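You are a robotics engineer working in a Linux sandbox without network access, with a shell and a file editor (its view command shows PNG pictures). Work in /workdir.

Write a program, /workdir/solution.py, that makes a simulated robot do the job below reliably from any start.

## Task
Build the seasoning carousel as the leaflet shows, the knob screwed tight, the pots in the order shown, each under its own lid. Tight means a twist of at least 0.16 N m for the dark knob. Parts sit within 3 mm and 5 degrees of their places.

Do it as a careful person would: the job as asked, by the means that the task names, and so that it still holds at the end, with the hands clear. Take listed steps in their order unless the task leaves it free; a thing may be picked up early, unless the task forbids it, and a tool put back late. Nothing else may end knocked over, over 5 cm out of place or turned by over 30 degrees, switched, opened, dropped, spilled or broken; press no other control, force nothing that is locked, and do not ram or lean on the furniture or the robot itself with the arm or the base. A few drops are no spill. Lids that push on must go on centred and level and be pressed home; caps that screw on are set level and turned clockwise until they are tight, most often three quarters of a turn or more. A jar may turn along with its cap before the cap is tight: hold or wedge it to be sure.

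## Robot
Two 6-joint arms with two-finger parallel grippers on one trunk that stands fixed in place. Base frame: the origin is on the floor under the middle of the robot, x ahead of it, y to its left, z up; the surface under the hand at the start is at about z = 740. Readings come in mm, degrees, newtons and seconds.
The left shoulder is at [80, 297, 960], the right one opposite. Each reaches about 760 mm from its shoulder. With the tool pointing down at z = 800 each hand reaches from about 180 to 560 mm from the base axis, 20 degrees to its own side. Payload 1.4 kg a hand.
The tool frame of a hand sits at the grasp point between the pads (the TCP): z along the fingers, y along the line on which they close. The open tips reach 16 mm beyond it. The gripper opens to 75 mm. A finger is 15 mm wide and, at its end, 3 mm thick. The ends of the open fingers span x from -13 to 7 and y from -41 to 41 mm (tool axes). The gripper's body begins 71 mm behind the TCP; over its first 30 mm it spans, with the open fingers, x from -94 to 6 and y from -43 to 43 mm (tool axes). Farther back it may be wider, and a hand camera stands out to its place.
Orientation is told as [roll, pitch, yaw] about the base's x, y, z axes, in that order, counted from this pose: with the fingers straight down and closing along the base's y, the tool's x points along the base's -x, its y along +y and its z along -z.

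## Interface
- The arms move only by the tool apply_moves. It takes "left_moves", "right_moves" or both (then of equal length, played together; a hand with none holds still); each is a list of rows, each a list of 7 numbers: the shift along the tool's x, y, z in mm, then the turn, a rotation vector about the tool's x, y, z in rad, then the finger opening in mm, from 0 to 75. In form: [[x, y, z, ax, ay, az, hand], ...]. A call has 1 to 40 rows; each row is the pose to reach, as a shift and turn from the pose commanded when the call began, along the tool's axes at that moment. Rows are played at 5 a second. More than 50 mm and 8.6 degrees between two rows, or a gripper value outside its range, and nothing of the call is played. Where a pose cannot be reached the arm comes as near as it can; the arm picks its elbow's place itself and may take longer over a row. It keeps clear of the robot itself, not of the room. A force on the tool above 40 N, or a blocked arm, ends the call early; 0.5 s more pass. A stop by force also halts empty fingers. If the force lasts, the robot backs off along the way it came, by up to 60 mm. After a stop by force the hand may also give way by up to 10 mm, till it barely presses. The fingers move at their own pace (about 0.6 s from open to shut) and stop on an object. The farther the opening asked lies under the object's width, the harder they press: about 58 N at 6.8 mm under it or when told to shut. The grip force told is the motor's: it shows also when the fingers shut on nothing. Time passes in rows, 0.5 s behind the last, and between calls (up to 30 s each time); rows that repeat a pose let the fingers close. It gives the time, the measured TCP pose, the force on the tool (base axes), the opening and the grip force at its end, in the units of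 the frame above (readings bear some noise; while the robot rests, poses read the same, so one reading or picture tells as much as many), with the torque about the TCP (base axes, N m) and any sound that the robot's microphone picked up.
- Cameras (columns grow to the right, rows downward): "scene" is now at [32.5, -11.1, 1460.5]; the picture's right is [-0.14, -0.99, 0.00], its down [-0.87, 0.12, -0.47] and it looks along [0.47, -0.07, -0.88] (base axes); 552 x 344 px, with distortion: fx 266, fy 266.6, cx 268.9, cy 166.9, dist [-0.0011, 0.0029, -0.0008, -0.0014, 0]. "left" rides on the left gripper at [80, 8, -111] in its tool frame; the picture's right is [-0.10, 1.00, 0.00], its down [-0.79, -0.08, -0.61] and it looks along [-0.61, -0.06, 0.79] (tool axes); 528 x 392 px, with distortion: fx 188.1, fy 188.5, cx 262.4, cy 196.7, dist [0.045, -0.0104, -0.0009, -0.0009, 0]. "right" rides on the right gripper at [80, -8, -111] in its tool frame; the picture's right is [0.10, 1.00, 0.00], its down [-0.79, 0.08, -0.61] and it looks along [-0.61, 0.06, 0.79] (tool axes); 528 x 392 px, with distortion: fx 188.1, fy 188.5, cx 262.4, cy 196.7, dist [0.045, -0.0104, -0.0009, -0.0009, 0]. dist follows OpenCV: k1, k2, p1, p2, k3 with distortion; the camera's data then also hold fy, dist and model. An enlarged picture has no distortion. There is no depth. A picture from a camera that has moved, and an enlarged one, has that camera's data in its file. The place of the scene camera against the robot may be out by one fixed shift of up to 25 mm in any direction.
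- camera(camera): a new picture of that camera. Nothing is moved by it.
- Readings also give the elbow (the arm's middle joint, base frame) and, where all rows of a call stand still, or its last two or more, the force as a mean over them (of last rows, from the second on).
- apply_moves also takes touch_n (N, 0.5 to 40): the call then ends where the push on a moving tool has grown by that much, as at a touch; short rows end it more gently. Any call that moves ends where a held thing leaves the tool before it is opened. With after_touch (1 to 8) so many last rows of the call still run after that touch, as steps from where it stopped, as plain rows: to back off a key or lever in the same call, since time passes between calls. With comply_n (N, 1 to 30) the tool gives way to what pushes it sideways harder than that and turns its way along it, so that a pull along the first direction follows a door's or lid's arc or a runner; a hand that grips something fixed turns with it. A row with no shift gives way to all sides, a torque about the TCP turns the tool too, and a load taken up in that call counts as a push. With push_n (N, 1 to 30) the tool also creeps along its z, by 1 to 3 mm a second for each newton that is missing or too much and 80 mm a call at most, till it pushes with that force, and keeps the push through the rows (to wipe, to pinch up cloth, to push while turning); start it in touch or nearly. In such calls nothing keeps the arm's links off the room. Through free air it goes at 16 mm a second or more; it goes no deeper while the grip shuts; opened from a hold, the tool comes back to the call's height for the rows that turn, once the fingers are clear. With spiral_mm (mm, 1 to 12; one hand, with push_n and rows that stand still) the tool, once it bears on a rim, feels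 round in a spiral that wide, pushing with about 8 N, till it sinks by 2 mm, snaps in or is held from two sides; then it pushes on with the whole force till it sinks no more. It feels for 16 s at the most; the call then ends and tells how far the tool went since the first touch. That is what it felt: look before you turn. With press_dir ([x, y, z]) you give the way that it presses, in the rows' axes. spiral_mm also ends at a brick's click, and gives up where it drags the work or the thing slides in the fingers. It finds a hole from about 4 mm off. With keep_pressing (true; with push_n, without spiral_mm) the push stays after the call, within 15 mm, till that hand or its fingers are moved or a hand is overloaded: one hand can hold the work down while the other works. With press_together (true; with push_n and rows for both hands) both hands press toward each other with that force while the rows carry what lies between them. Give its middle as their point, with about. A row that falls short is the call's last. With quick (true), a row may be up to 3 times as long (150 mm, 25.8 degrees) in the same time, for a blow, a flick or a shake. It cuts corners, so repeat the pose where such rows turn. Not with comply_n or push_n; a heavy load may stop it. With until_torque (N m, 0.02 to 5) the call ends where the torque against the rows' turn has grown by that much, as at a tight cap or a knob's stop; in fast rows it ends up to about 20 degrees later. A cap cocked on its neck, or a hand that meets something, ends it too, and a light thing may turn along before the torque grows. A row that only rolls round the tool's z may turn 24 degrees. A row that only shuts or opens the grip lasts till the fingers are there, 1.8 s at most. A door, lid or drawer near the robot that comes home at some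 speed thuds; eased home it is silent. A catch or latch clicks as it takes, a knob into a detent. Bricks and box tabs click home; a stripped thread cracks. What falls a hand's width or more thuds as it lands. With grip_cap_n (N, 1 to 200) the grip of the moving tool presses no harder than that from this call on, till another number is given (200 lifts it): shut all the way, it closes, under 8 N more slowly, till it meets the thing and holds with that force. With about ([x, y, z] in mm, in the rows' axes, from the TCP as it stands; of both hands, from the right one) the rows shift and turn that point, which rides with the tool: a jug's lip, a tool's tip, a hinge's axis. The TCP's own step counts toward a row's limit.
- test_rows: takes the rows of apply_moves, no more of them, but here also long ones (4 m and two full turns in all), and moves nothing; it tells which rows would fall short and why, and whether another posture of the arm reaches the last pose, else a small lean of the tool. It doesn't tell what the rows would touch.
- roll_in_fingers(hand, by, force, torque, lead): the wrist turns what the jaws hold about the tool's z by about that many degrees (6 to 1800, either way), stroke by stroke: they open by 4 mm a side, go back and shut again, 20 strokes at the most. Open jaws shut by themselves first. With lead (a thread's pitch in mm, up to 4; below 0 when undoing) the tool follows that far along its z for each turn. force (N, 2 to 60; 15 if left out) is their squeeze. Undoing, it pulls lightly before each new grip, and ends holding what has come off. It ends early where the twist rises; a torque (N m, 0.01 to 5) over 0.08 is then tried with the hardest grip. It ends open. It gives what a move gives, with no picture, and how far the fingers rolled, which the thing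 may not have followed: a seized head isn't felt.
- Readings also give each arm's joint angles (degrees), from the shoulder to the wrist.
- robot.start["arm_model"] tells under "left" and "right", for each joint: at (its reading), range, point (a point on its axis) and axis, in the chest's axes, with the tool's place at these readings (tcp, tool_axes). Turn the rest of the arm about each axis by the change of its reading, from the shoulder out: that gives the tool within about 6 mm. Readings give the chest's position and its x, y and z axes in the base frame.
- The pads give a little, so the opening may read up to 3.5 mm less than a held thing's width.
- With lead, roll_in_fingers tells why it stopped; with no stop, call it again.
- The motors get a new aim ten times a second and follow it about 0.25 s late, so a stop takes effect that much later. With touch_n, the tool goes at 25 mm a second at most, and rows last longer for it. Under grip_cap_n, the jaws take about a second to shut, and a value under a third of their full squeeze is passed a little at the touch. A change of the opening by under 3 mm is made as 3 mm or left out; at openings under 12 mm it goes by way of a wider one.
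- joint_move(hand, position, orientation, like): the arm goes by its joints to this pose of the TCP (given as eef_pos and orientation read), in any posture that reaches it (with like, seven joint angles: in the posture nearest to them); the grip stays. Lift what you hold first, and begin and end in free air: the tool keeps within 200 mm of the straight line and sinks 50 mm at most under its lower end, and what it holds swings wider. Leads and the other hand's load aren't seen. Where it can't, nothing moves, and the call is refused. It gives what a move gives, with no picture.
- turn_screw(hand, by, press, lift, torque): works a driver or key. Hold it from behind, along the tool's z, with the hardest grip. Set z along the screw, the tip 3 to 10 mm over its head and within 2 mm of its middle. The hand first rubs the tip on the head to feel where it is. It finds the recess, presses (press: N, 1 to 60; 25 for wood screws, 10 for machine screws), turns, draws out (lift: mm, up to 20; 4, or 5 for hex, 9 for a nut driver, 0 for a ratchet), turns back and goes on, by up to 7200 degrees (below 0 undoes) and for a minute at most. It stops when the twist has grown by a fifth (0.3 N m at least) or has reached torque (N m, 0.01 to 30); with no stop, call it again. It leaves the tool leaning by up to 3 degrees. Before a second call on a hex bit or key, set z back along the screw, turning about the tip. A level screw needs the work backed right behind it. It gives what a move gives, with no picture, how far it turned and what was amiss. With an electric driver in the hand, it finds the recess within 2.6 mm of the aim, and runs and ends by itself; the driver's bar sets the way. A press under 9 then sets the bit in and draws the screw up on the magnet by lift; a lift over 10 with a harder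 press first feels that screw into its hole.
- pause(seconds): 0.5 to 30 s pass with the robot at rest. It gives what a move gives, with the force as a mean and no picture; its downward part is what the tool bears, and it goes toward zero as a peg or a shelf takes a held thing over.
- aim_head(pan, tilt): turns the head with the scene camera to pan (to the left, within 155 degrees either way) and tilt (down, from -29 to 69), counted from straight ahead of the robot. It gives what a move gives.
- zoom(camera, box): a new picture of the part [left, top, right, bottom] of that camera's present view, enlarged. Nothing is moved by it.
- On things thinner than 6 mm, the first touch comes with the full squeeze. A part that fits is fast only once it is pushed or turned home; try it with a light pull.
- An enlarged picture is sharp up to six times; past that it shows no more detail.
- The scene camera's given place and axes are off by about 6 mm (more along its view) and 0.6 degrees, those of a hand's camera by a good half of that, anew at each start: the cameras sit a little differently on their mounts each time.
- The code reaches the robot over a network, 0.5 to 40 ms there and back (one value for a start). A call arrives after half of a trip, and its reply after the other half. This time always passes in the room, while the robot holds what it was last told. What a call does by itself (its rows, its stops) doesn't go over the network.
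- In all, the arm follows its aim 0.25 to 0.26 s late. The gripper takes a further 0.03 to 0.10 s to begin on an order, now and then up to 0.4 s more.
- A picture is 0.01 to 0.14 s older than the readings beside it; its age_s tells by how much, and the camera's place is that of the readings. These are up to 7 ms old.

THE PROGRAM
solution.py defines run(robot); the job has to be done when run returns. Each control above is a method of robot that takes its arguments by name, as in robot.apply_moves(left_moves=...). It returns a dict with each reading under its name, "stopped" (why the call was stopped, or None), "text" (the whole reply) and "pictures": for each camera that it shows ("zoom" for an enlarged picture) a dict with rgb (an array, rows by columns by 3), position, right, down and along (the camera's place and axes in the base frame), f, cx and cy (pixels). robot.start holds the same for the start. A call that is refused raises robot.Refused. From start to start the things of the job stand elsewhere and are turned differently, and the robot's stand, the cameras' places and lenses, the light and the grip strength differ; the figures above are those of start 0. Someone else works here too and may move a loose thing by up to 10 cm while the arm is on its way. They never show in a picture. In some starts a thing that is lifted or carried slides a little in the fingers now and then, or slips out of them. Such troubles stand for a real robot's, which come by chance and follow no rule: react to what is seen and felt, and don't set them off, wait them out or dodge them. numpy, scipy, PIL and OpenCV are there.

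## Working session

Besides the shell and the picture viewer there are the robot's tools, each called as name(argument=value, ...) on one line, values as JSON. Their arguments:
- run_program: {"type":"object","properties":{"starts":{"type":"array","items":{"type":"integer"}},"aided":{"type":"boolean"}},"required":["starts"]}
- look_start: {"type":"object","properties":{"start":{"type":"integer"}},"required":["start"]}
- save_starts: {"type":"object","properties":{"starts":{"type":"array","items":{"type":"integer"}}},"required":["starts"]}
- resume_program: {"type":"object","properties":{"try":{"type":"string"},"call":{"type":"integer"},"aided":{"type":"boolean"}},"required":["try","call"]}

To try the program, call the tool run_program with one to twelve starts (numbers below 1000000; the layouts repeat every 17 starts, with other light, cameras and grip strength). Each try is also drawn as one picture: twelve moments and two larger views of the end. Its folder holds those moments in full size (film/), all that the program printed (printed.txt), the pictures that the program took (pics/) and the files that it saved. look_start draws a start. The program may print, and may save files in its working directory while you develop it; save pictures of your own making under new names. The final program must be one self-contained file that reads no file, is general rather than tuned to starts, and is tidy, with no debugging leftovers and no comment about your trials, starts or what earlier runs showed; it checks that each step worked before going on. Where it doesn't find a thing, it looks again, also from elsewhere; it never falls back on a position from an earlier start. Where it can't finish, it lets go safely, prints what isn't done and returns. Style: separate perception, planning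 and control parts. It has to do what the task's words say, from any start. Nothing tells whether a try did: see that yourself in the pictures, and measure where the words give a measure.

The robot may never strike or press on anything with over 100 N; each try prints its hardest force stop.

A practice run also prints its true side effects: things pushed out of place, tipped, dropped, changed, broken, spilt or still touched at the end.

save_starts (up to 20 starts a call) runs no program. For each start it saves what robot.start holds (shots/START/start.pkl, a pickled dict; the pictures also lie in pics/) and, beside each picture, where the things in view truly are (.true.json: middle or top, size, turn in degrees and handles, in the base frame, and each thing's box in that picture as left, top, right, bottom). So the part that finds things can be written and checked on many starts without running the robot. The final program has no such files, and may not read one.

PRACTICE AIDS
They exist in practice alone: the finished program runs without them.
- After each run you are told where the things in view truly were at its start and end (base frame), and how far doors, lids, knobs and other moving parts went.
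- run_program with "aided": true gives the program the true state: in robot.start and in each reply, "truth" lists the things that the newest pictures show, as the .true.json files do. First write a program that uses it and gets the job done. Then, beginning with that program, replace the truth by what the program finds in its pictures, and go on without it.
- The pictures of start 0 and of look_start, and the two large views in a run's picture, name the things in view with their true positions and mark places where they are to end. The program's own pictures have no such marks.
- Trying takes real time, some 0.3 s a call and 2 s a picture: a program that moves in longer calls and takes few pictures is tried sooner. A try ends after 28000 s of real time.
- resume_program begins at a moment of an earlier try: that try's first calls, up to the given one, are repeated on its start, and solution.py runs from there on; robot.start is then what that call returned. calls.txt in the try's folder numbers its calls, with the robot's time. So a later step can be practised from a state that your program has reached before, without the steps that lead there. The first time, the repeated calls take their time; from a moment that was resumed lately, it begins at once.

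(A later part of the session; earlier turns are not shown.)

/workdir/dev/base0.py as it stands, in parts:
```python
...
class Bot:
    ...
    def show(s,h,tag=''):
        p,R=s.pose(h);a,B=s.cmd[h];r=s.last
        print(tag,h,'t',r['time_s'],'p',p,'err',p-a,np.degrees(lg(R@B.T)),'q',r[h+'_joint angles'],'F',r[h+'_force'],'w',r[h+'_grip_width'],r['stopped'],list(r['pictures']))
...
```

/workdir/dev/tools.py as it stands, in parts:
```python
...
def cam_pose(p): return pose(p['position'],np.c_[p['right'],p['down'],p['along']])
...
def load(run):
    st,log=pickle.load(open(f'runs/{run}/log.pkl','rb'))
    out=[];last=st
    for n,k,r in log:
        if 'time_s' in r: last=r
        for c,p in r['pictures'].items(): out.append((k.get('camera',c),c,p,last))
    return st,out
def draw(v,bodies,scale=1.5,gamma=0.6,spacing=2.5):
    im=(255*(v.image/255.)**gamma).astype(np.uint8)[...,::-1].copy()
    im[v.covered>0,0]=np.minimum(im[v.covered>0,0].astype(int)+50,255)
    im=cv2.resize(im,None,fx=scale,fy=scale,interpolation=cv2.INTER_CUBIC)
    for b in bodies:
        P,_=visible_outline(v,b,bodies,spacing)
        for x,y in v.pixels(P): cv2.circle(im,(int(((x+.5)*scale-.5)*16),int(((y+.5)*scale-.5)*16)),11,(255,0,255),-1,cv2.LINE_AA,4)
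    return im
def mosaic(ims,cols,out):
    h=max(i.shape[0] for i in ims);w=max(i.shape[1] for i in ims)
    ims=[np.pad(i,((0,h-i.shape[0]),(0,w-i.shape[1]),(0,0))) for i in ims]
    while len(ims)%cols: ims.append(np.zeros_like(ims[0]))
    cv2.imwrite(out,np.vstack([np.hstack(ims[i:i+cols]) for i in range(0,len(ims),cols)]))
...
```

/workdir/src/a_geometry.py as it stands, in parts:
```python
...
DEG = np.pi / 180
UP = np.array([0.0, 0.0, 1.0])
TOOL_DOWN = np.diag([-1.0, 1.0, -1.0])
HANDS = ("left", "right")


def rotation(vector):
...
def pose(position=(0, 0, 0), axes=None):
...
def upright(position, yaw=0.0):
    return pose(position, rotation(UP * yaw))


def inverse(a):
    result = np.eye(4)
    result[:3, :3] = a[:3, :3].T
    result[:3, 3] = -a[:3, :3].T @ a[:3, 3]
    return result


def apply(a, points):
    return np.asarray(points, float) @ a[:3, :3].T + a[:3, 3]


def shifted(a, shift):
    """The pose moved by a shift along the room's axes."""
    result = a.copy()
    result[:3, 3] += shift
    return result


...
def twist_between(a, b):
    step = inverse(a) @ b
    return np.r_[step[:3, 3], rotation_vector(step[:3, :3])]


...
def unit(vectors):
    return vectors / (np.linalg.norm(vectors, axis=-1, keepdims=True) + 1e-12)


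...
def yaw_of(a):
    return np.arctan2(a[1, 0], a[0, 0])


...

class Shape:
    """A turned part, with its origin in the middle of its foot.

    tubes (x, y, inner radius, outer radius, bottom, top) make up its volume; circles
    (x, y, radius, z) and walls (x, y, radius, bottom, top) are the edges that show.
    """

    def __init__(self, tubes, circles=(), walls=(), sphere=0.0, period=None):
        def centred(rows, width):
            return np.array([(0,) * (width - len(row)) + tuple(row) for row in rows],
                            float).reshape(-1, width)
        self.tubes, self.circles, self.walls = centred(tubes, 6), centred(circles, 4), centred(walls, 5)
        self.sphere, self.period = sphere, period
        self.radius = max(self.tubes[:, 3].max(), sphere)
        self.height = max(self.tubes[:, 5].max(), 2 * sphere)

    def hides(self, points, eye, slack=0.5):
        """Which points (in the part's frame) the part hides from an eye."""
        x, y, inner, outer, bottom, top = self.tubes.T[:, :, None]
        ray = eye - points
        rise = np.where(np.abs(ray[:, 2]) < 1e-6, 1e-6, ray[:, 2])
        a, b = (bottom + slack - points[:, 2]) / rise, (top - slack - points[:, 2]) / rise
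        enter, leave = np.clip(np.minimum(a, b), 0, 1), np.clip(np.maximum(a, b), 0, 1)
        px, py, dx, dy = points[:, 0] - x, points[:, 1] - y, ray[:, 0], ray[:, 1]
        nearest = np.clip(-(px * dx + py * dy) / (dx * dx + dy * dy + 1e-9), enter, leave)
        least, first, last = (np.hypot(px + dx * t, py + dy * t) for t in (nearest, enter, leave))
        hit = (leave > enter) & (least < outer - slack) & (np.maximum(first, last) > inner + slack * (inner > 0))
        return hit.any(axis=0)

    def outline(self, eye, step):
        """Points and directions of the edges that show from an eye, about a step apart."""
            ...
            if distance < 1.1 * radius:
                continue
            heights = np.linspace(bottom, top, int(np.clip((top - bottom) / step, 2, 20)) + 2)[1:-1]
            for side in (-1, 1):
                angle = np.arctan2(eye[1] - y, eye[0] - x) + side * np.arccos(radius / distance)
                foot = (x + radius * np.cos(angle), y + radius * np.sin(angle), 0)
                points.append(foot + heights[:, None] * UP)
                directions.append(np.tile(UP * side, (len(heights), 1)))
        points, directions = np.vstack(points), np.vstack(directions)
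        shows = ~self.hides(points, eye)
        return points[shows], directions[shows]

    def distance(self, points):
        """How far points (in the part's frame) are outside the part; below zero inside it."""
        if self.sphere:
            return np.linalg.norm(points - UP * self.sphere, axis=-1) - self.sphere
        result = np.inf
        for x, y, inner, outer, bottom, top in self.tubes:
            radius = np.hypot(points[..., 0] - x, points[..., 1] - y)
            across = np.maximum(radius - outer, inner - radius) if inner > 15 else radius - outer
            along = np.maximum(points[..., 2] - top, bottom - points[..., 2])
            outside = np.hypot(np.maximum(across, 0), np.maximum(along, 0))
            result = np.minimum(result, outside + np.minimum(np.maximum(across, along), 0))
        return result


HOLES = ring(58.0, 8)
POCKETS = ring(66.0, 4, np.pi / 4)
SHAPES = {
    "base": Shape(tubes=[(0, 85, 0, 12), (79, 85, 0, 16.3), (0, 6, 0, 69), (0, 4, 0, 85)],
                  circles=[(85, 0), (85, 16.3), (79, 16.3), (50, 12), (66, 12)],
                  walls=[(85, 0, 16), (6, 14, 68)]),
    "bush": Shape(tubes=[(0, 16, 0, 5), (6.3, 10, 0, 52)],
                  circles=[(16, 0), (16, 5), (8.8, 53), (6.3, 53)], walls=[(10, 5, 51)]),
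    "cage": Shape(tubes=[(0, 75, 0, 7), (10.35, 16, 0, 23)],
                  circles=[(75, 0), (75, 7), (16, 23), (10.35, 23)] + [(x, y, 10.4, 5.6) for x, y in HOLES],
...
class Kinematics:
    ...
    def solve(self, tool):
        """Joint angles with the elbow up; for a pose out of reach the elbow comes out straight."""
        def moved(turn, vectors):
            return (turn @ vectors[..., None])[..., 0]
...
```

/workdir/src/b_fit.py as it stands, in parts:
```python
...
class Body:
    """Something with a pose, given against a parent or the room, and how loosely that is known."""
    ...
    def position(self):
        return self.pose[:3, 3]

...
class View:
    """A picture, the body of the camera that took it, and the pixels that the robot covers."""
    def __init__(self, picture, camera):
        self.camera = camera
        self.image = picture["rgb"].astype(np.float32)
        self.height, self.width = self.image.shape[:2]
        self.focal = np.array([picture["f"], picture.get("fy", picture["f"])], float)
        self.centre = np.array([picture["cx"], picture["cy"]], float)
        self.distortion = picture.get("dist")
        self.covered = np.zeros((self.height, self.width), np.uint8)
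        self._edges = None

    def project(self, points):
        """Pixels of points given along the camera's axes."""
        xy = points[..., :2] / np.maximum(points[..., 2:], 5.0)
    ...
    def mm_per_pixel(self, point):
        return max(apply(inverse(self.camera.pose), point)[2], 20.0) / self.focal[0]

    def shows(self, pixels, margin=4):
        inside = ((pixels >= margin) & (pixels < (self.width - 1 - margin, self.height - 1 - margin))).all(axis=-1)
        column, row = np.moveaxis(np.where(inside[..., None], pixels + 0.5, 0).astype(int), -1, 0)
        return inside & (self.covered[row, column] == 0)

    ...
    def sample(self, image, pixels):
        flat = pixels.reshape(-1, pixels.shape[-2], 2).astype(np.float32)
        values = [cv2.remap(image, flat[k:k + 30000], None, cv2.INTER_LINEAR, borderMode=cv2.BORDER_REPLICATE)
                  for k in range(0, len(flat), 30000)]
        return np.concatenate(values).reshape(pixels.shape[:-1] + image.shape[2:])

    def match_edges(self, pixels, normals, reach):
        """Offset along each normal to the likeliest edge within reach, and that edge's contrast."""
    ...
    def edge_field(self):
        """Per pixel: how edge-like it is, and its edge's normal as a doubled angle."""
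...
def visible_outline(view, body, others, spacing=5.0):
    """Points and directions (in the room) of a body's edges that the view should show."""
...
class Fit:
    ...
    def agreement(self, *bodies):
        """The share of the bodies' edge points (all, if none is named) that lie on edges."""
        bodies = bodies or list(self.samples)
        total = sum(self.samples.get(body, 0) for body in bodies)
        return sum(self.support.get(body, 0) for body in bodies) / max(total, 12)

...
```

```bash
cd /workdir; ls runs/011_start18/pics | grep png | tr '\n' ' '; head -12 runs/011_start18/calls.txt | cut -c1-150;  head -8 runs/011_start17/calls.txt | cut -c1-150
cat > src/c_find.py <<'E'


def stitch(tiles):
    """One picture from enlarged pictures of a camera that hasn't moved."""
    focal = tiles[0]["f"]
    spans = np.array([[(-t["cx"], -t["cy"]), (t["rgb"].shape[1] - t["cx"], t["rgb"].shape[0] - t["cy"])]
                      for t in tiles]) * np.array([focal / t["f"] for t in tiles])[:, None, None]
    corner = np.floor(spans[:, 0].min(axis=0))
    size = tuple((spans[:, 1].max(axis=0) - corner).astype(int))
    total, weight = np.zeros(size[::-1] + (3,), np.float32), np.zeros(size[::-1], np.float32)
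    for tile in tiles:
        scale = focal / tile["f"]
        warp = np.array([[scale, 0, -corner[0] - scale * tile["cx"]], [0, scale, -corner[1] - scale * tile["cy"]]])
        rows, columns = (np.minimum(np.arange(n), np.arange(n)[::-1]) + 0.5 for n in tile["rgb"].shape[:2])
        share = cv2.warpAffine(np.outer(rows, columns).astype(np.float32), warp, size)
        total += share[..., None] * cv2.warpAffine(tile["rgb"].astype(np.float32), warp, size, flags=cv2.INTER_CUBIC,
                                                   borderMode=cv2.BORDER_REPLICATE)
        weight += share
    return {"rgb": np.clip(total / np.maximum(weight, 1e-6)[..., None], 0, 255), "f": focal, "cx": -corner[0],
            "cy": -corner[1], "blank": weight <= 0}
E
cat >> dev/tools.py <<'E'
def survey_run(s): return glob.glob(f'/workdir/runs/01[12]_start{s}')[0].split('/')[-1]
def survey_data(s):
    st,log=pickle.load(open(f'/workdir/runs/{survey_run(s)}/log.pkl','rb'))
    tiles=[r['pictures']['zoom'] for n,k,r in log if n=='zoom' and k['camera']=='scene']
    truth={}
    for n,k,r in log:
        for t in r.get('truth',[]): truth[(t['name'],tuple(t['centre']))]=t
    return st,log,tiles,list(truth.values())
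E
cat > dev/t3.py <<'E'
from tools import *
ims=[]
for s in (25,30):
    st,log,tiles,truth=survey_data(s);m=stitch(tiles);print(m['rgb'].shape,len(tiles),len(truth),sorted(set(t['name'] for t in truth)))
    ims.append(cv2.resize(m['rgb'][...,::-1].astype(np.uint8),None,fx=.85,fy=.85,interpolation=cv2.INTER_AREA))
mosaic(ims,1,'pics/a.png')
E
python dev/t3.py
```

```text
000_left.png 000_right.png 000_scene.png 005_scene.png 006_zoom.png 007_zoom.png 008_zoom.png 009_zoom.png 010_zoom.png 011_zoom.png 012_zoom.png 013_zoom.png 014_zoom.png 015_zoom.png 018_left.png 019_zoom.png 023_left.png 024_zoom.png 027_left.png 032_right.png 033_zoom.png 037_right.png 038_zoom.png 041_right.png 1 1.9 s joint_move
2 4.0 s joint_move
3 5.0 s aim_head
4 5.0 s camera
5 5.0 s zoom
6 5.0 s zoom
7 5.1 s zoom
8 5.1 s zoom
9 5.1 s zoom
10 5.1 s zoom
11 5.1 s zoom
12 5.1 s zoom
1 1.7 s joint_move
2 3.1 s joint_move
3 4.2 s aim_head
4 4.2 s camera
5 4.2 s zoom
6 4.2 s zoom
7 4.3 s zoom
8 4.3 s zoom
(1029, 2111, 3) 10 16 ['ball cage', 'blue pot', 'brass bush', 'gold platter', 'green lid', 'green pot', 'red lid', 'red pot', 'steel ball']
(1030, 2164, 3) 10 18 ['ball cage', 'blue lid', 'blue pot', 'brass bush', 'gold platter', 'green lid', 'green pot', 'red lid', 'red pot', 'steel ball', 'yellow pot']
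```

View /workdir/pics/a.png

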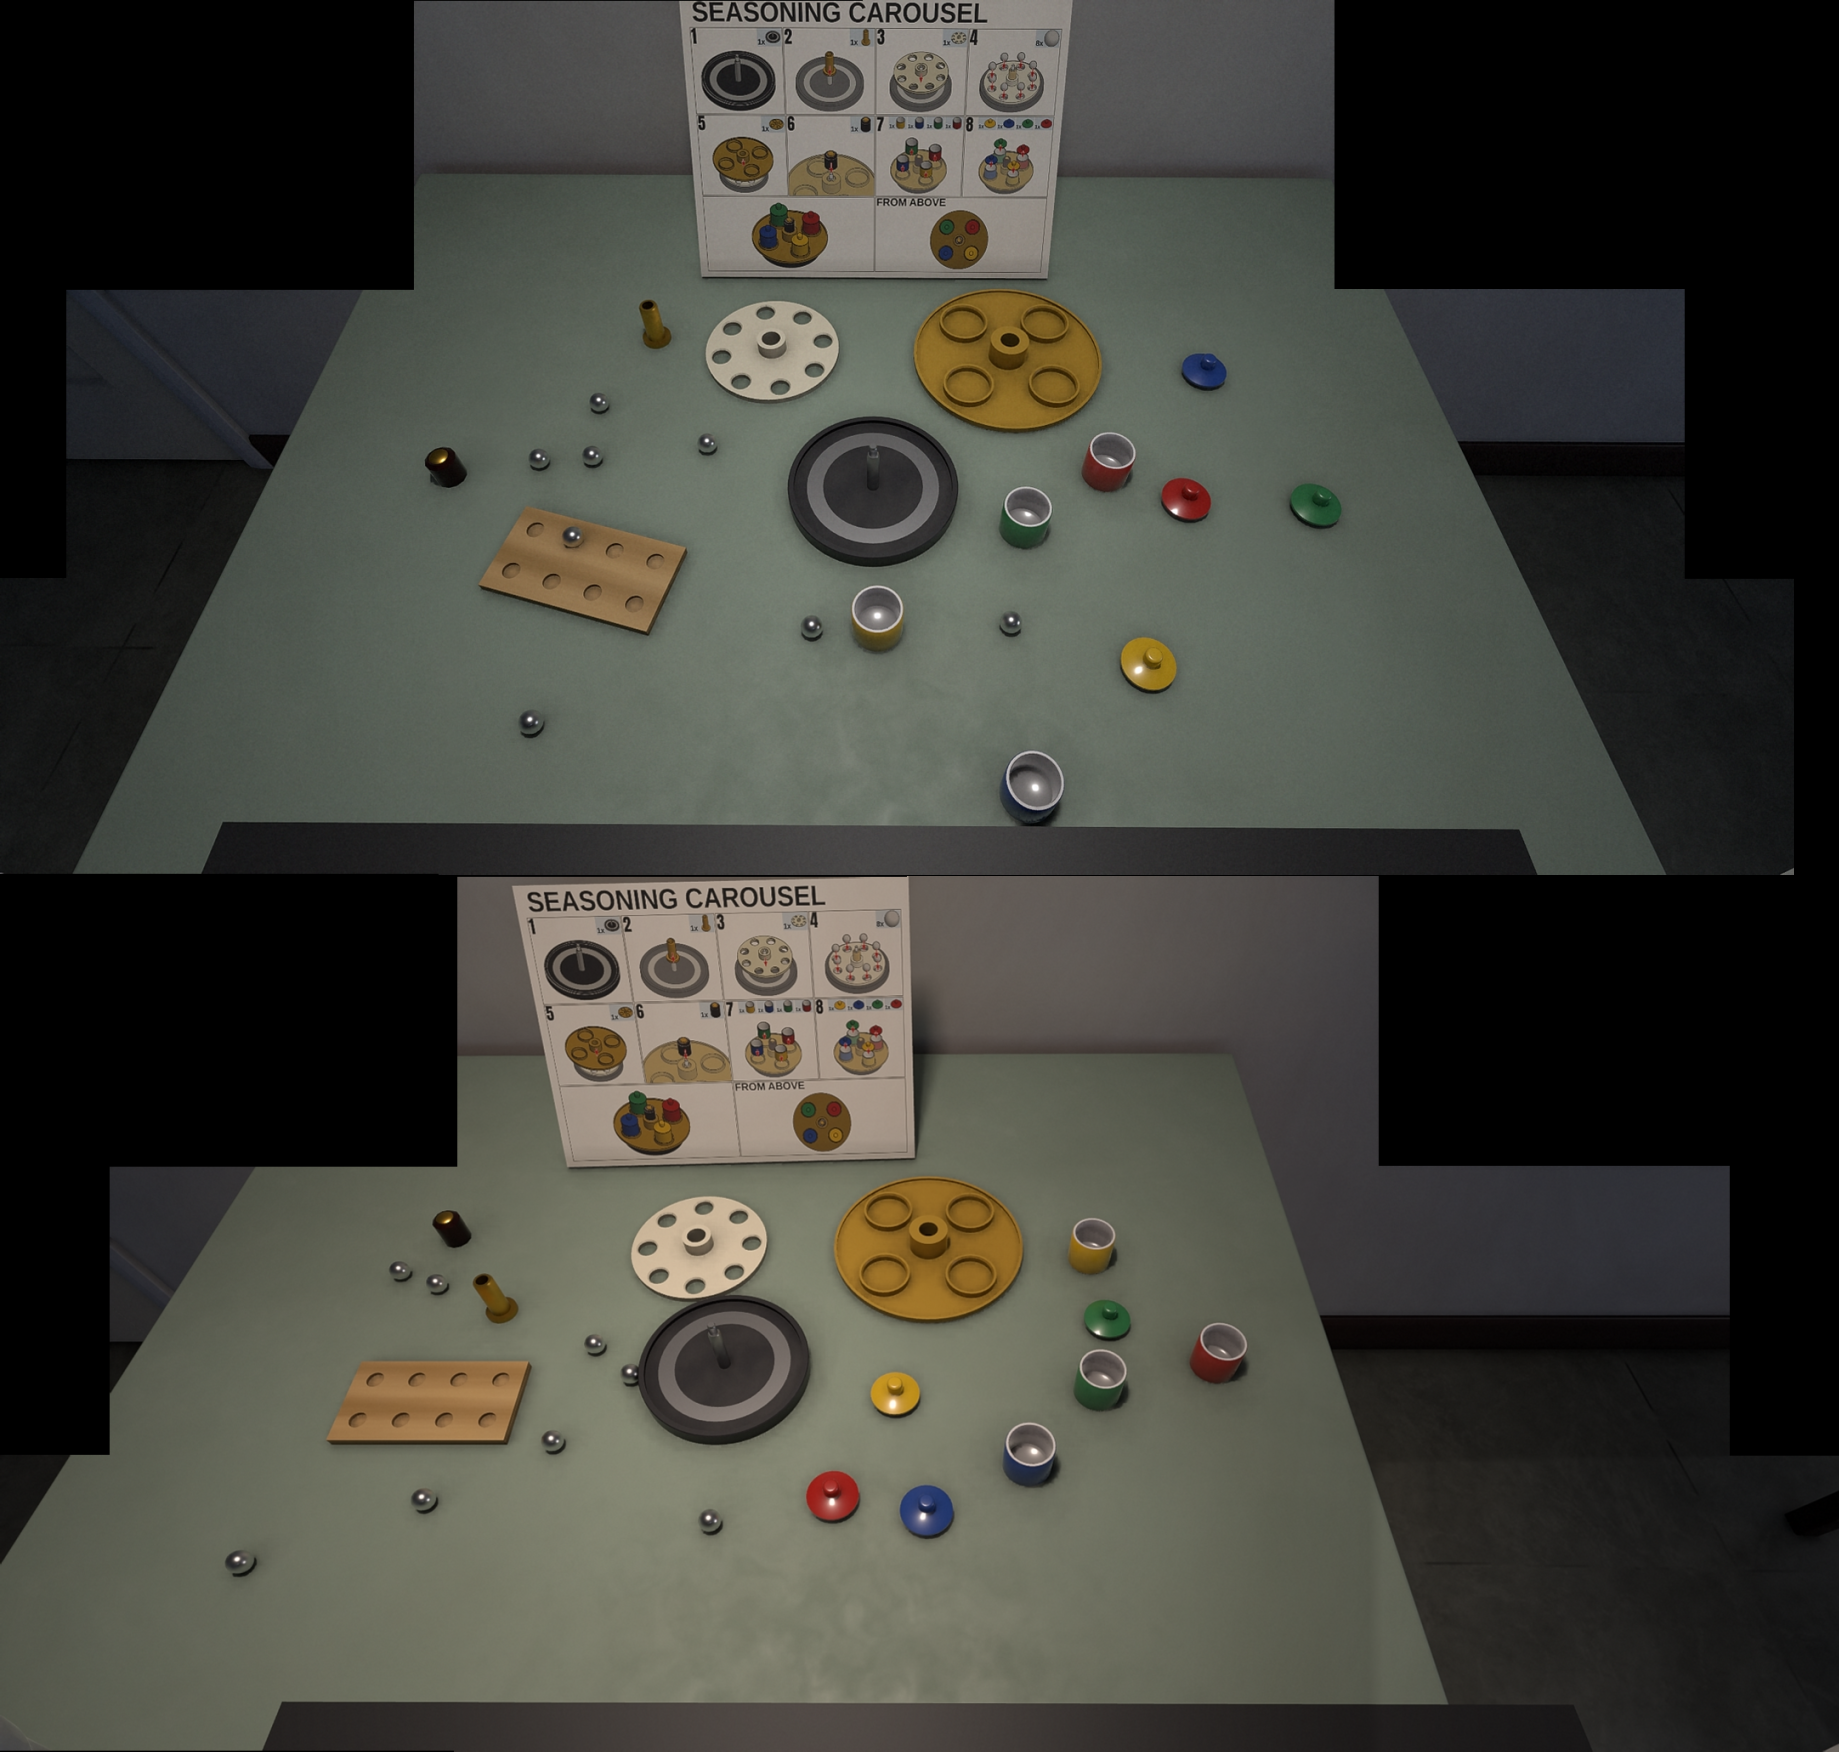

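```bash
cd /workdir; python - <<'E'
import re
s=open('src/a_geometry.py').read()
a=s.index('class Shape:');b=s.index('    def hides(')
s=s[:a]+'''class Shape:
    """A part, with its origin in the middle of its foot.

    tubes (x, y, inner radius, outer radius, bottom, top), a sphere or a slab (half length,
    half width, height) make up its volume. circles (x, y, radius, z), walls (x, y, radius,
    bottom, top) and lines (two ends) are the edges that show. It looks the same again after
    a turn by its period.
    """

    def __init__(self, tubes=(), circles=(), walls=(), lines=(), sphere=0.0, slab=None, period=None):
        def centred(rows, width):
            return np.array([(0,) * (width - len(row)) + tuple(row) for row in rows],
                            float).reshape(-1, width)
        self.tubes, self.circles, self.walls = centred(tubes, 6), centred(circles, 4), centred(walls, 5)
        self.lines = np.array(lines, float).reshape(-1, 2, 3)
        self.sphere, self.slab, self.period = sphere, slab, period
        self.radius = max([sphere, *self.tubes[:, 3], *np.linalg.norm(self.lines[..., :2], axis=2).ravel()])
        self.height = max([2 * sphere, *self.tubes[:, 5], *self.lines[..., 2].ravel()])

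'''+s[b:]
s=s.replace('''        points, directions = np.vstack(points), np.vstack(directions)
        shows''','''        for start, end in self.lines:
            count = int(np.clip(np.linalg.norm(end - start) / step, 1, 30))
            points.append(start + (np.arange(count)[:, None] + 0.5) / count * (end - start))
            directions.append(np.tile(unit(end - start), (count, 1)))
        points, directions = np.vstack(points), np.vstack(directions)
        shows''')
s=s.replace('''        result = np.inf
        for x, y, inner''','''        if self.slab:
            beyond = np.abs(points) - self.slab
            return np.linalg.norm(np.maximum(beyond, 0), axis=-1) + np.minimum(beyond.max(axis=-1), 0)
        result = np.inf
        for x, y, inner''')
s=s.replace('''            result = np.minimum(result, outside + np.minimum(np.maximum(across, along), 0))
        return result
''','''            result = np.minimum(result, outside + np.minimum(np.maximum(across, along), 0))
        return result

    def top(self, points, reach):
        """The part's greatest height within reach of each of some points on its foot plane."""
        result = np.full(len(points), -np.inf)
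        if self.slab:
            result[(np.abs(points[:, :2]) < np.add(self.slab[:2], reach)).all(axis=1)] = self.slab[2]
        for x, y, inner, outer, _, top in self.tubes:
            radius = np.hypot(points[:, 0] - x, points[:, 1] - y)
            result = np.where((radius < outer + reach) & (radius >= inner - reach), np.maximum(result, top), result)
        return result
''')
s=s.replace('''SHAPES = {
''','''DIMPLES = np.array([(x, y) for x in (-21, 21) for y in (-60, -20, 20, 60)], float)
TRAY_CORNERS = np.array([(43, 82, 10), (-43, 82, 10), (-43, -82, 10), (43, -82, 10)], float)
SHAPES = {
    "tray": Shape(slab=tuple(TRAY_CORNERS[0]), lines=list(zip(TRAY_CORNERS, np.roll(TRAY_CORNERS, 1, axis=0))),
                  circles=[(x, y, 9, 10) for x, y in DIMPLES], period=np.pi),
''')
s=s.replace('''HANDS = ("left", "right")
''','''HANDS = ("left", "right")
TABLE = 740.0
''')
open('src/a_geometry.py','w').write(s)
s=open('src/b_fit.py').read()
s=s.replace('''        self.covered = np.zeros((self.height, self.width), np.uint8)
        self._edges = None
''','''        self.covered = np.zeros((self.height, self.width), np.uint8)
        if "blank" in picture:
            self.covered = cv2.dilate(picture["blank"].astype(np.uint8), np.ones((9, 9), np.uint8))
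        self._edges = None
''')
open('src/b_fit.py','w').write(s)
E
cat >> src/c_find.py <<'E'


class Finder:
    """Looks for parts in a view, among the edges that the known things don't explain."""

    AREA = ((170, 860), (-720, 720))

    def __init__(self, view, known):
        self.view, self.known = view, []
        self.field = view.edge_field().copy()
        for body in known:
            self.explain(body)

    def explain(self, body):
        self.known.append(body)
        points, _ = visible_outline(self.view, body, self.known, 1.0)
        if body.shape.radius < 30 and len(points):
            hull = cv2.convexHull(self.view.pixels(points).astype(np.int32))
            cv2.fillConvexPoly(self.field, hull, (0, 0))
        for column, row in np.round(self.view.pixels(points)).astype(int).tolist():
            cv2.circle(self.field, (column, row), 3, (0, 0), -1)

    def rest_height(self, spots, shape):
        """The height at which a small part would lie at these spots of the table."""
        height = np.full(len(spots), TABLE)
        for body in self.known if shape.radius < 30 else ():
            if body.shape.radius > 30:
                local = apply(inverse(body.pose), spots)
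                height = np.maximum(height, body.position[2] + body.shape.top(local, 0.3 * shape.radius))
        return height

    def proposals(self, shape, postures, count):
        """The likeliest poses for a shape that lies in one of some postures, best first."""
        view, eye = self.view, self.view.camera.position
        step, cell = (1.5, 36.0) if shape.radius < 30 else (4.5, 72.0)
        field = self.field if shape.radius < 30 else cv2.GaussianBlur(self.field, (0, 0), 3) * 2
        spots = np.stack(np.meshgrid(*(np.arange(*span, step) for span in self.AREA), [TABLE]), -1).reshape(-1, 3)
        size = int(2.2 * shape.radius / view.mm_per_pixel(spots.mean(axis=0))) | 1
        busy = cv2.blur(np.linalg.norm(self.field, axis=2), (size, size))
        pixels = view.pixels(spots + UP * (shape.height / 2 + 5))
        spots, pixels = spots[view.shows(pixels)], pixels[view.shows(pixels)].astype(int)
        spots = spots[busy[pixels[:, 1], pixels[:, 0]] > 3.0 / size]
        spots[:, 2] = self.rest_height(spots, shape)
        cells = np.floor(spots[:, :2] / cell) @ (1, 1000)
        found = []
        for members in (spots[cells == label] for label in np.unique(cells)):
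            middle = members.mean(axis=0)
            anchors = view.pixels(members + UP * shape.height / 2) - view.pixels(middle + UP * shape.height / 2)
            for posture in postures:
                place = shifted(posture, middle)
                points, directions = shape.outline(apply(inverse(place), eye), max(shape.radius / 5, 3.0))
                pixels = view.pixels(apply(place, points))
                tx, ty = unit(view.pixels(apply(place, points + 0.1 * directions)) - pixels).T
                seen = view.sample(field, anchors[:, None] + pixels)
                scores = np.maximum(seen[..., 0] * (ty * ty - tx * tx) - seen[..., 1] * 2 * tx * ty, -0.1).mean(axis=1)
                found.append((scores.max(), shifted(posture, members[scores.argmax()])))
        best = []
        for score, place in sorted(found, key=lambda entry: -entry[0]):
            if len(best) < count and all(np.linalg.norm(place[:2, 3] - other[:2, 3]) > shape.radius
                                         for _, other in best):
                best.append((score, place))
        return best
E
cat > dev/t4.py <<'E'
from tools import *
def kind_of(n): return n.split()[-1]
for s in map(int,sys.argv[1:]):
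    st,log,tiles,truth=survey_data(s);cam=Body(cam_pose(tiles[0]));v=View(stitch(tiles),cam)
    t=time.time();F=Finder(v,[]);B=[]
    for k,n in (('base',1),('platter',8),('cage',5),('tray',24)):
        sh=SHAPES[k];P=F.proposals(sh,[upright((0,0,0),a*(sh.period or 1)/n) for a in range(n)],3)
        print(s,k,[('%.2f'%a,p[:2,3].round().tolist(),round(yaw_of(p)/DEG)) for a,p in P],'%.1f'%(time.time()-t))
        B.append(Body(P[0][1],kind=k))
    cv2.imwrite('pics/a.png',draw(v,B,.8))
E
python dev/t4.py 17 23 33 25
```

```text
17 base [('1.03', [498.0, 36.0], 0), ('0.49', [674.0, 94.0], 0), ('0.47', [652.0, -140.0], 0)] 0.6
17 platter [('1.33', [683.0, -130.0], 0), ('0.42', [710.0, 108.0], 11), ('0.38', [508.0, 54.0], 23)] 3.4
17 cage [('1.19', [678.0, 104.0], 27), ('0.80', [498.0, 27.0], 27), ('0.72', [652.0, -130.0], 9)] 4.7
17 tray [('0.50', [458.0, 320.0], 0), ('0.39', [746.0, -122.0], 165), ('0.37', [840.0, 112.0], 0)] 10.0
23 base [('1.06', [526.0, -198.0], 0), ('0.51', [692.0, -18.0], 0), ('0.49', [670.0, -328.0], 0)] 0.7
23 platter [('1.39', [714.0, -338.0], 0), ('0.42', [534.0, -216.0], 68), ('0.35', [737.0, -18.0], 79)] 3.5
23 cage [('1.12', [701.0, -14.0], 27), ('0.77', [530.0, -189.0], 36), ('0.72', [678.0, -342.0], 27)] 4.7
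23 tray [('0.53', [490.0, 90.0], 0), ('0.42', [800.0, -328.0], 172), ('0.39', [647.0, -315.0], 0)] 9.8
33 base [('1.03', [516.0, 184.0], 0), ('0.49', [670.0, 63.0], 0), ('0.48', [719.0, 400.0], 0)] 0.6
33 platter [('1.32', [706.0, 54.0], 0), ('0.39', [530.0, 166.0], 79), ('0.35', [728.0, 436.0], 56)] 3.3
33 cage [('1.11', [719.0, 410.0], 9), ('0.74', [670.0, 54.0], 0), ('0.72', [521.0, 180.0], 9)] 4.4
33 tray [('0.60', [476.0, 472.0], 0), ('0.41', [845.0, 50.0], 0), ('0.39', [746.0, 32.0], 90)] 9.4
25 base [('1.01', [516.0, 0.0], 0), ('0.49', [660.0, -158.0], 0), ('0.47', [706.0, 108.0], 0)] 0.6
25 platter [('1.34', [701.0, -153.0], 0), ('0.44', [742.0, 122.0], 11), ('0.36', [512.0, -18.0], 23)] 3.3
25 cage [('1.16', [710.0, 117.0], 18), ('0.77', [665.0, -153.0], 27), ('0.73', [534.0, 0.0], 0)] 4.4
25 tray [('0.58', [426.0, 274.0], 165), ('0.39', [742.0, -176.0], 90), ('0.38', [814.0, -117.0], 135)] 9.3
```

```bash
cd /workdir; cat > dev/t5.py <<'E'
from tools import *
# map every dataset with the big parts, then look at scores and colours of the small ones
out={}
for s in map(int,sys.argv[2:]):
    st,log,tiles,truth=survey_data(s);cam=Body(cam_pose(tiles[0]));v=View(stitch(tiles),cam)
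    t=time.time();F=Finder(v,[]);B=[]
    for k,n in (('platter',8),('base',1),('cage',5),('tray',18)):
        sh=SHAPES[k];P=F.proposals(sh,[upright((0,0,0),a*(sh.period or 1)/n) for a in range(n)],1)
        b=Body(P[0][1],kind=k,name=k);B.append(b)
        f=Fit([v],B,{cam:[13,13,18,.012,.012,.012],**{b:[30,30,0,0,0,.1] for b in B}},reaches=(9,6,4,3,2))
        F=Finder(v,B)
    print(s,['%.2f'%f.agreement(b) for b in B],twist_between(cam_pose(tiles[0]),cam.pose)/np.r_[1,1,1,DEG,DEG,DEG],'%.1f'%(time.time()-t))
    S={}
    for k,n in (('pot',4),('lid',4),('bush',1),('knob',1),('ball',8)):
        P=F.proposals(SHAPES[k],[np.eye(4)],n+2);S[k]=P
        r=[]
        for i,(a,p) in enumerate(P):
            b=Body(p,kind=k,name=k);f=Fit([v],[b],{b:[3,3,0,0,0,0]},occluders=B,reaches=(4,3,2));r.append('%.2f/%.2f'%(a,f.agreement()))
            if i<n: B.append(b);F.explain(b)
        print('   ',k,r[0],'..',r[max(n-2,1):n],'|',r[n:],'%.1f'%(time.time()-t))
    f=Fit([v],B,{cam:[13,13,18,.012,.012,.012],**{b:[30,30,0,0,0,.1] for b in B}},reaches=(3,2,2))
    out[s]=(cam.pose,[(b.kind,b.pose) for b in B])
pickle.dump(out,open(sys.argv[1],'wb'))
E
export OMP_NUM_THREADS=1 OPENBLAS_NUM_THREADS=1; python dev/t5.py dev/map_a.pkl 17 18 19 20 21 22 23 24 25 > /tmp/a.txt & python dev/t5.py dev/map_b.pkl 26 27 28 29 30 31 32 33 > /tmp/b.txt; wait; cat /tmp/a.txt /tmp/b.txt | tr -d "'" | cut -c1-130 | awk 'NR%6==1 || NR<=30 || (NR>=49 && NR<=54) || (NR>=79&&NR<=84)'
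```

```text
17 [0.85, 0.87, 0.93, 0.44] [ 1.33  2.5   3.04  0.42 -0.37  0.31] 9.4
    pot 0.87/0.96 .. [0.86/0.97, 0.85/0.94] | [0.63/0.37, 0.60/0.36] 11.0
    lid 0.87/0.91 .. [0.84/0.83, 0.84/0.89] | [0.69/0.73, 0.43/0.47] 12.3
    bush 0.80/0.85 .. [] | [0.43/0.39, 0.35/0.35] 13.5
    knob 0.84/0.91 .. [] | [0.37/0.43, 0.35/0.31] 14.5
    ball 0.87/0.57 .. [0.72/0.64, 0.71/0.64] | [0.70/0.93, 0.70/0.88] 15.0
18 [0.83, 0.87, 0.93, 0.44] [-0.41  4.55 18.18 -0.07  0.58 -0.47] 8.7
    pot 0.91/0.98 .. [0.85/0.97, 0.84/0.94] | [0.52/0.43, 0.49/0.38] 10.2
    lid 0.86/0.92 .. [0.79/0.86, 0.77/0.81] | [0.66/0.60, 0.40/0.43] 11.4
    bush 0.82/0.99 .. [] | [0.42/0.41, 0.33/0.38] 12.5
    knob 0.86/0.93 .. [] | [0.36/0.42, 0.35/0.37] 13.5
    ball 0.87/0.57 .. [0.71/0.87, 0.70/0.37] | [0.70/0.93, 0.69/0.67] 14.0
19 [0.83, 0.88, 0.91, 0.44] [-0.63  3.7  16.3  -0.14  0.23 -0.2 ] 8.7
    pot 0.88/0.97 .. [0.86/0.93, 0.86/0.92] | [0.50/0.38, 0.50/0.39] 10.7
    lid 0.85/0.84 .. [0.80/0.83, 0.77/0.84] | [0.41/0.51, 0.40/0.41] 12.6
    bush 0.88/0.96 .. [] | [0.45/0.29, 0.34/0.46] 13.9
    knob 0.80/0.93 .. [] | [0.34/0.55, 0.32/0.25] 15.0
    ball 0.77/0.64 .. [0.71/0.80, 0.68/0.43] | [0.68/0.86, 0.67/0.93] 15.5
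20 [0.85, 0.86, 0.93, 0.41] [ 1.19  5.74 19.58  0.08 -0.36  0.29] 9.3
    pot 0.88/0.92 .. [0.87/0.94, 0.85/0.94] | [0.62/0.39, 0.48/0.38] 10.8
    lid 0.88/0.87 .. [0.82/0.81, 0.81/0.88] | [0.65/0.57, 0.42/0.26] 12.1
    bush 0.78/0.89 .. [] | [0.45/0.32, 0.34/0.36] 13.3
    knob 0.82/0.89 .. [] | [0.35/0.38, 0.34/0.42] 14.5
    ball 0.86/0.50 .. [0.70/0.50, 0.70/0.57] | [0.69/0.72, 0.68/0.82] 15.1
21 [0.83, 0.87, 0.92, 0.42] [-0.05  4.87 17.06  0.07  0.01 -0.01] 12.0
    pot 0.89/0.96 .. [0.85/0.98, 0.84/0.99] | [0.59/0.44, 0.59/0.40] 13.5
    lid 0.85/0.95 .. [0.84/0.89, 0.79/0.83] | [0.68/0.62, 0.47/0.30] 14.8
    bush 0.82/0.88 .. [] | [0.40/0.33, 0.34/0.30] 16.1
    knob 0.87/0.99 .. [] | [0.38/0.48, 0.35/0.34] 17.1
    ball 0.88/0.64 .. [0.70/1.00, 0.70/0.88] | [0.69/0.87, 0.69/0.94] 17.6
22 [0.80, 0.86, 0.91, 0.41] [-1.73  4.89 12.53  0.33  0.51 -0.41] 9.0
23 [0.86, 0.87, 0.89, 0.42] [ 0.69  0.29 10.69 -0.55  0.07 -0.09] 9.0
24 [0.85, 0.89, 0.92, 0.40] [-1.34  2.58  1.06  0.56  0.31 -0.14] 9.4
25 [0.83, 0.86, 0.93, 0.42] [-0.34  1.16  7.41 -0.14  0.19 -0.07] 8.6
    pot 0.88/0.92 .. [0.86/0.93, 0.85/0.97] | [0.56/0.38, 0.49/0.29] 10.0
    lid 0.86/0.95 .. [0.78/0.83, 0.76/0.80] | [0.58/0.57, 0.41/0.36] 11.2
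    bush 0.77/0.83 .. [] | [0.41/0.33, 0.35/0.53] 12.4
    knob 0.82/0.92 .. [] | [0.36/0.51, 0.34/0.38] 13.3
    ball 0.75/0.57 .. [0.70/0.57, 0.70/0.65] | [0.66/0.87, 0.66/0.50] 13.8
26 [0.85, 0.86, 0.91, 0.44] [-0.34  1.64 11.38 -0.41  0.12 -0.11] 9.2
27 [0.86, 0.87, 0.88, 0.33] [ 0.5   3.74 18.22 -0.17  0.2  -0.15] 8.7
28 [0.83, 0.88, 0.91, 0.42] [ 0.05  2.32  8.42 -0.13  0.08 -0.08] 9.4
29 [0.85, 0.86, 0.93, 0.43] [-0.46  5.89 19.45  0.14  0.03 -0.03] 9.4
30 [0.82, 0.82, 0.91, 0.41] [ 1.01  0.88  3.72  0.02 -0.3   0.22] 11.4
    pot 0.88/0.95 .. [0.87/0.97, 0.85/0.91] | [0.64/0.38, 0.62/0.41] 13.5
    lid 0.87/0.88 .. [0.83/0.84, 0.76/0.78] | [0.68/0.43, 0.47/0.46] 14.8
    bush 0.80/0.80 .. [] | [0.42/0.20, 0.37/0.43] 16.0
    knob 0.85/0.88 .. [] | [0.43/0.49, 0.35/0.39] 16.9
    ball 0.89/0.43 .. [0.69/0.90, 0.69/0.36] | [0.69/0.92, 0.69/0.85] 17.4
31 [0.84, 0.88, 0.94, 0.41] [ 2.45  4.57 28.43 -0.42 -0.61  0.43] 10.0
32 [0.82, 0.85, 0.89, 0.43] [-1.28  1.08  4.3  -0.23  0.24 -0.22] 9.6
33 [0.83, 0.86, 0.93, 0.42] [ 0.85  2.96  9.17  0.11 -0.45  0.33] 10.1
```

```bash
cd /workdir; cat > dev/t6.py <<'E'
from tools import *
import copy
maps={**pickle.load(open('dev/map_a.pkl','rb')),**pickle.load(open('dev/map_b.pkl','rb'))}
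acc={};cams={}
def residuals(v,b,sh,B,reach=3):
    keep=b.shape;b.shape=sh
    sh.radius,sh.height=keep.radius,keep.height
    P,D=visible_outline(v,b,B,2.5);b.shape=keep
    if len(P)<3: return None
    px=v.pixels(P);n=unit(v.pixels(P+.1*D)-px)[:,::-1]*[1,-1];o,c=v.match_edges(px,n,reach)
    pull=np.stack([((v.pixels(P+.1*a)-px)*n).sum(1)/.1 for a in np.eye(3)],1)@b.pose[:3,:3]
    return apply(inverse(b.pose),P),pull,o,c
for s,(cp,bs) in maps.items():
    st,log,tiles,truth=survey_data(s);cam=Body(cp.copy());v=View(stitch(tiles),cam)
    B=[Body(p,kind=k,name=k) for k,p in bs if k!='ball']
    f=Fit([v],B,{b:[3,3,0,0,0,.05] for b in B},reaches=(3,2))
    # similarity to the truth
    pairs=[]
    for t in truth:
        k=t['name'].split()[-1];c=[b for b in B if b.kind==k]
        if c:
            b=min(c,key=lambda b:np.linalg.norm(b.position[:2]-t['centre'][:2]))
            if np.linalg.norm(b.position[:2]-t['centre'][:2])<40: pairs.append((b,np.array(t['centre'][:2])))
    A=np.array([b.position[:2] for b,_ in pairs])@[1,1j];T=np.array([t for _,t in pairs])@[1,1j]
    m=np.linalg.lstsq(np.c_[A,np.ones(len(A))],T,rcond=None)[0];res=np.abs(m[0]*A+m[1]-T)
    M=upright((m[1].real,m[1].imag,0),np.angle(m[0]));k=abs(m[0])
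    for b in B+[cam]:
        b.local[:3,3]=(b.local[:3,3]-UP*TABLE)*k+UP*TABLE;b.local=M@b.local
    balls=[Body(upright(np.array(t['centre'])-UP*10),kind='ball',name='ball') for t in truth if 'steel' in t['name']]
    for b,t in pairs: b.local[:2,3]=t
    B+=balls;fixed=[b for b,_ in pairs]+balls
    f=Fit([v],[b for b in B if b.kind!='tray'],{cam:[5,5,5,.01,.01,.01],**{b:[.3,.3,0,0,0,.05] if b in fixed else [5,5,0,0,0,.05] for b in B}},reaches=(4,3,2,2))
    print(s,len(pairs),'scale %.4f res %.2f'%(k,res.max()),twist_between(cam_pose(tiles[0]),cam.pose)/np.r_[1,1,1,DEG,DEG,DEG],'base',[b.position[:2].round(1) for b in B if b.kind=='base'],'ball %.2f'%f.agreement(*balls))
    cams[s]=(cam.pose,[(b.kind,b.pose) for b in B])
    for b in B:
        sh=b.shape
        if b.kind=='tray': continue
        items=[('sphere',None)] if sh.sphere else [('circles',i) for i in range(len(sh.circles))]+[('walls',i) for i in range(len(sh.walls))]
        for what,i in items:
            one=copy.copy(sh);one.circles=sh.circles[:0];one.walls=sh.walls[:0];row=np.zeros(4)
            if i is not None: row=getattr(sh,what)[i];setattr(one,what,row[None])
            r=residuals(v,b,one,B)
            if r is None: continue
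            P,pull,o,c=r;rad=unit(P-UP*10) if sh.sphere else unit((P-np.r_[row[:2],0])*[1,1,0])
            acc.setdefault((b.kind,what,tuple(row[2:])),[]).append(np.c_[(rad*pull).sum(1),pull[:,2],o,c])
pickle.dump(cams,open('dev/truemaps.pkl','wb'))
for key,r in acc.items():
    r=np.vstack(r);J=r[:,:2 if key[1]=='circles' else 1];w0=np.clip((r[:,3]-.05)/.12,0,1);w=w0
    for _ in range(10):
        x=np.linalg.solve(J.T@(J*w[:,None])+np.eye(J.shape[1]),J.T@(w*r[:,2]));e=r[:,2]-J@x;w=w0/(1+(e/.8)**2)**2
    print(key[0],key[1],np.array(key[2]),len(r),'change',x,'good %.2f'%((np.abs(e)<.7)*w0).mean())
E
OMP_NUM_THREADS=1 python dev/t6.py
```

```text
17 8 scale 0.9990 res 0.65 [-6.79  1.85  3.45  0.42 -0.37  0.38] base [array([505.1,  49.8])] ball 0.89
18 8 scale 0.9992 res 0.64 [-5.58  8.89 14.63 -0.09  0.08 -1.07] base [array([505.2,  -0.1])] ball 0.83
19 9 scale 0.9984 res 0.42 [-0.82  0.11 17.81 -0.21 -0.   -0.38] base [array([555.1, -49.9])] ball 0.79
20 8 scale 0.9990 res 0.46 [-7.92 11.45 14.29  0.03 -0.4   0.42] base [array([ 505. , -100.2])] ball 0.77
21 9 scale 0.9988 res 0.44 [ 5.33  8.4  14.97  0.08 -0.14 -0.09] base [array([505. ,  49.9])] ball 0.89
22 8 scale 0.9998 res 0.59 [-10.19   8.78   9.07   0.32   0.3   -0.52] base [array([505.1,  -0.1])] ball 0.80
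23 9 scale 0.9989 res 0.81 [ 6.23 12.71  1.46 -0.54 -0.16 -0.25] base [array([ 504.9, -200.1])] ball 0.73
24 8 scale 0.9988 res 0.61 [ 0.19  3.66 -1.    0.5   0.39  0.1 ] base [array([ 505. , -200.3])] ball 0.83
25 8 scale 0.9986 res 0.56 [ 1.24 10.05  0.7  -0.17 -0.02 -0.24] base [array([505.1,  -0.1])] ball 0.80
26 8 scale 0.9994 res 0.46 [ 1.27  8.91  6.22 -0.4   0.06 -0.07] base [array([505. ,   0.2])] ball 0.86
27 8 scale 0.9989 res 0.43 [-2.78  9.55 14.58 -0.12  0.16 -0.08] base [array([ 505. , -199.9])] ball 0.83
28 8 scale 0.9989 res 0.65 [-4.25 12.3   2.01 -0.11 -0.21 -0.44] base [array([505. ,  -0.1])] ball 0.84
29 8 scale 0.9992 res 0.77 [ 1.62  4.25 20.08  0.12  0.08  0.13] base [array([505.,   0.])] ball 0.83
30 10 scale 0.9998 res 0.68 [ 0.42  8.76 -2.28  0.   -0.47  0.02] base [array([505.1, 200. ])] ball 0.84
31 8 scale 0.9987 res 0.66 [ 3.84 10.57 23.63 -0.45 -1.05 -0.03] base [array([ 505. , -100.1])] ball 0.79
32 8 scale 0.9992 res 0.83 [ 1.24 -2.64  7.75 -0.17  0.4   0.12] base [array([505. ,  99.8])] ball 0.83
33 9 scale 0.9988 res 0.68 [-3.99 13.44  2.25  0.14 -0.67  0.05] base [array([505.2, 199.8])] ball 0.79
platter circles [105.   0.] 590 change [-0.49  0.64] good 0.88
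platter circles [105.   9.] 1224 change [-0.    0.03] good 0.96
platter circles [102.   9.] 1224 change [ 0.13 -0.05] good 0.81
platter circles [21. 32.] 942 change [-0.    0.15] good 0.97
platter circles [10.4 32. ] 461 change [-0.22  0.18] good 1.00
platter circles [21.  6.] 524 change [-0.28 -0.16] good 0.97
platter circles [23.5 12. ] 4175 change [ 0.97 -1.22] good 0.78
platter circles [27.  6.] 2577 change [ 0.13 -0.1 ] good 0.86
platter walls [21.  6. 32.] 362 change [-0.45] good 0.80
base circles [85.  0.] 584 change [-0.04 -0.09] good 0.97
base circles [85.  16.3] 1224 change [-0.74  0.67] good 0.80
base circles [79.  16.3] 1224 change [-0.02  0.31] good 0.71
base circles [50. 12.] 1194 change [-0.13 -0.04] good 1.00
base circles [66. 12.] 1224 change [ 0.05 -0.04] good 1.00
base walls [85.  0. 16.] 238 change [-0.02] good 1.00
base walls [ 6. 14. 68.] 680 change [-0.05] good 0.79
cage circles [75.  0.] 612 change [-0.22 -0.3 ] good 0.84
cage circles [75.  7.] 1224 change [0.06 0.  ] good 1.00
cage circles [16. 23.] 714 change [-0.09 -0.04] good 0.73
cage circles [10.35 23.  ] 459 change [-0.16  0.05] good 1.00
cage walls [16.  7. 23.] 204 change [-0.07] good 0.60
pot circles [22.4  0. ] 2555 change [0.04 0.39] good 0.76
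pot circles [22.4 42. ] 4637 change [-0.13 -0.03] good 1.00
pot circles [20.1 42. ] 4273 change [-0.06 -0.03] good 0.99
pot walls [22.4  0.  42. ] 2636 change [0.32] good 0.70
lid circles [24.   6.3] 2883 change [-0.04  1.83] good 0.93
lid circles [24.   8.6] 4686 change [ 0.05 -0.17] good 0.97
lid circles [ 6.4 27.7] 1318 change [-0.14 -0.03] good 0.49
lid walls [ 7.4 14.  26. ] 738 change [-0.13] good 0.69
bush circles [16.  0.] 486 change [-0.01  0.25] good 0.87
bush circles [16.  5.] 663 change [ 0.02 -0.08] good 0.81
bush circles [ 8.8 53. ] 461 change [-0.02  0.04] good 0.77
bush circles [ 6.3 53. ] 327 change [-0.21  0.2 ] good 0.98
bush walls [10.  5. 51.] 674 change [-0.07] good 0.94
knob circles [14.5  0. ] 415 change [-0.06 -0.  ] good 0.93
knob circles [14.5 30. ] 727 change [ 0.01 -0.16] good 0.98
knob circles [ 9. 34.] 447 change [-0.13  0.25] good 0.80
knob walls [14.5  0.  30. ] 460 change [-0.22] good 0.81
ball sphere [0. 0.] 4121 change [-0.19] good 0.78
```

```bash
cd /workdir; cat > dev/t7.py <<'E'
from tools import *
from scipy.optimize import minimize
maps=pickle.load(open('dev/truemaps.pkl','rb'))
def tray(p):
    hx,hy,h,dx,dy,r=p
    C=np.array([(hx,hy,h),(-hx,hy,h),(-hx,-hy,h),(hx,-hy,h)])
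    return Shape(slab=(hx,hy,h),lines=list(zip(C,np.roll(C,1,0))),circles=[(x*dx,y*dy,r,h) for x in(-.5,.5) for y in(-1.5,-.5,.5,1.5)],period=np.pi)
ims=[]
for s in (19,25,33):
    st,log,tiles,truth=survey_data(s);cam=Body(maps[s][0]);v=View(stitch(tiles),cam)
    p0=[p for k,p in maps[s][1] if k=='tray'][0]
    # bird's-eye crop at the tray's top
    g=np.stack(np.meshgrid(np.arange(110,-110,-.4),np.arange(70,-70,-.4)),-1)
    P=apply(p0,np.dstack([g[...,1],g[...,0],np.full(g.shape[:2],8.)]))
    im=np.clip(v.sample(v.image,v.pixels(P))*1.4,0,255).astype(np.uint8)[...,::-1].copy()
    for a in range(-100,101,20): cv2.line(im,(int((110-a)/.4),0),(int((110-a)/.4),12),(0,0,255))
    for a in range(-60,61,20): cv2.line(im,(0,int((70-a)/.4)),(12,int((70-a)/.4)),(0,0,255))
    ims.append(im);print(p0[:3,3],yaw_of(p0)/DEG)
mosaic(ims,3,'pics/a.png')
E
python dev/t7.py
```

```text
[513.25 231.97 740.  ] -0.055957687625487376
[411.7  269.79 740.  ] 164.32765946950752
[463.11 481.69 740.  ] -0.05288800416882176
```

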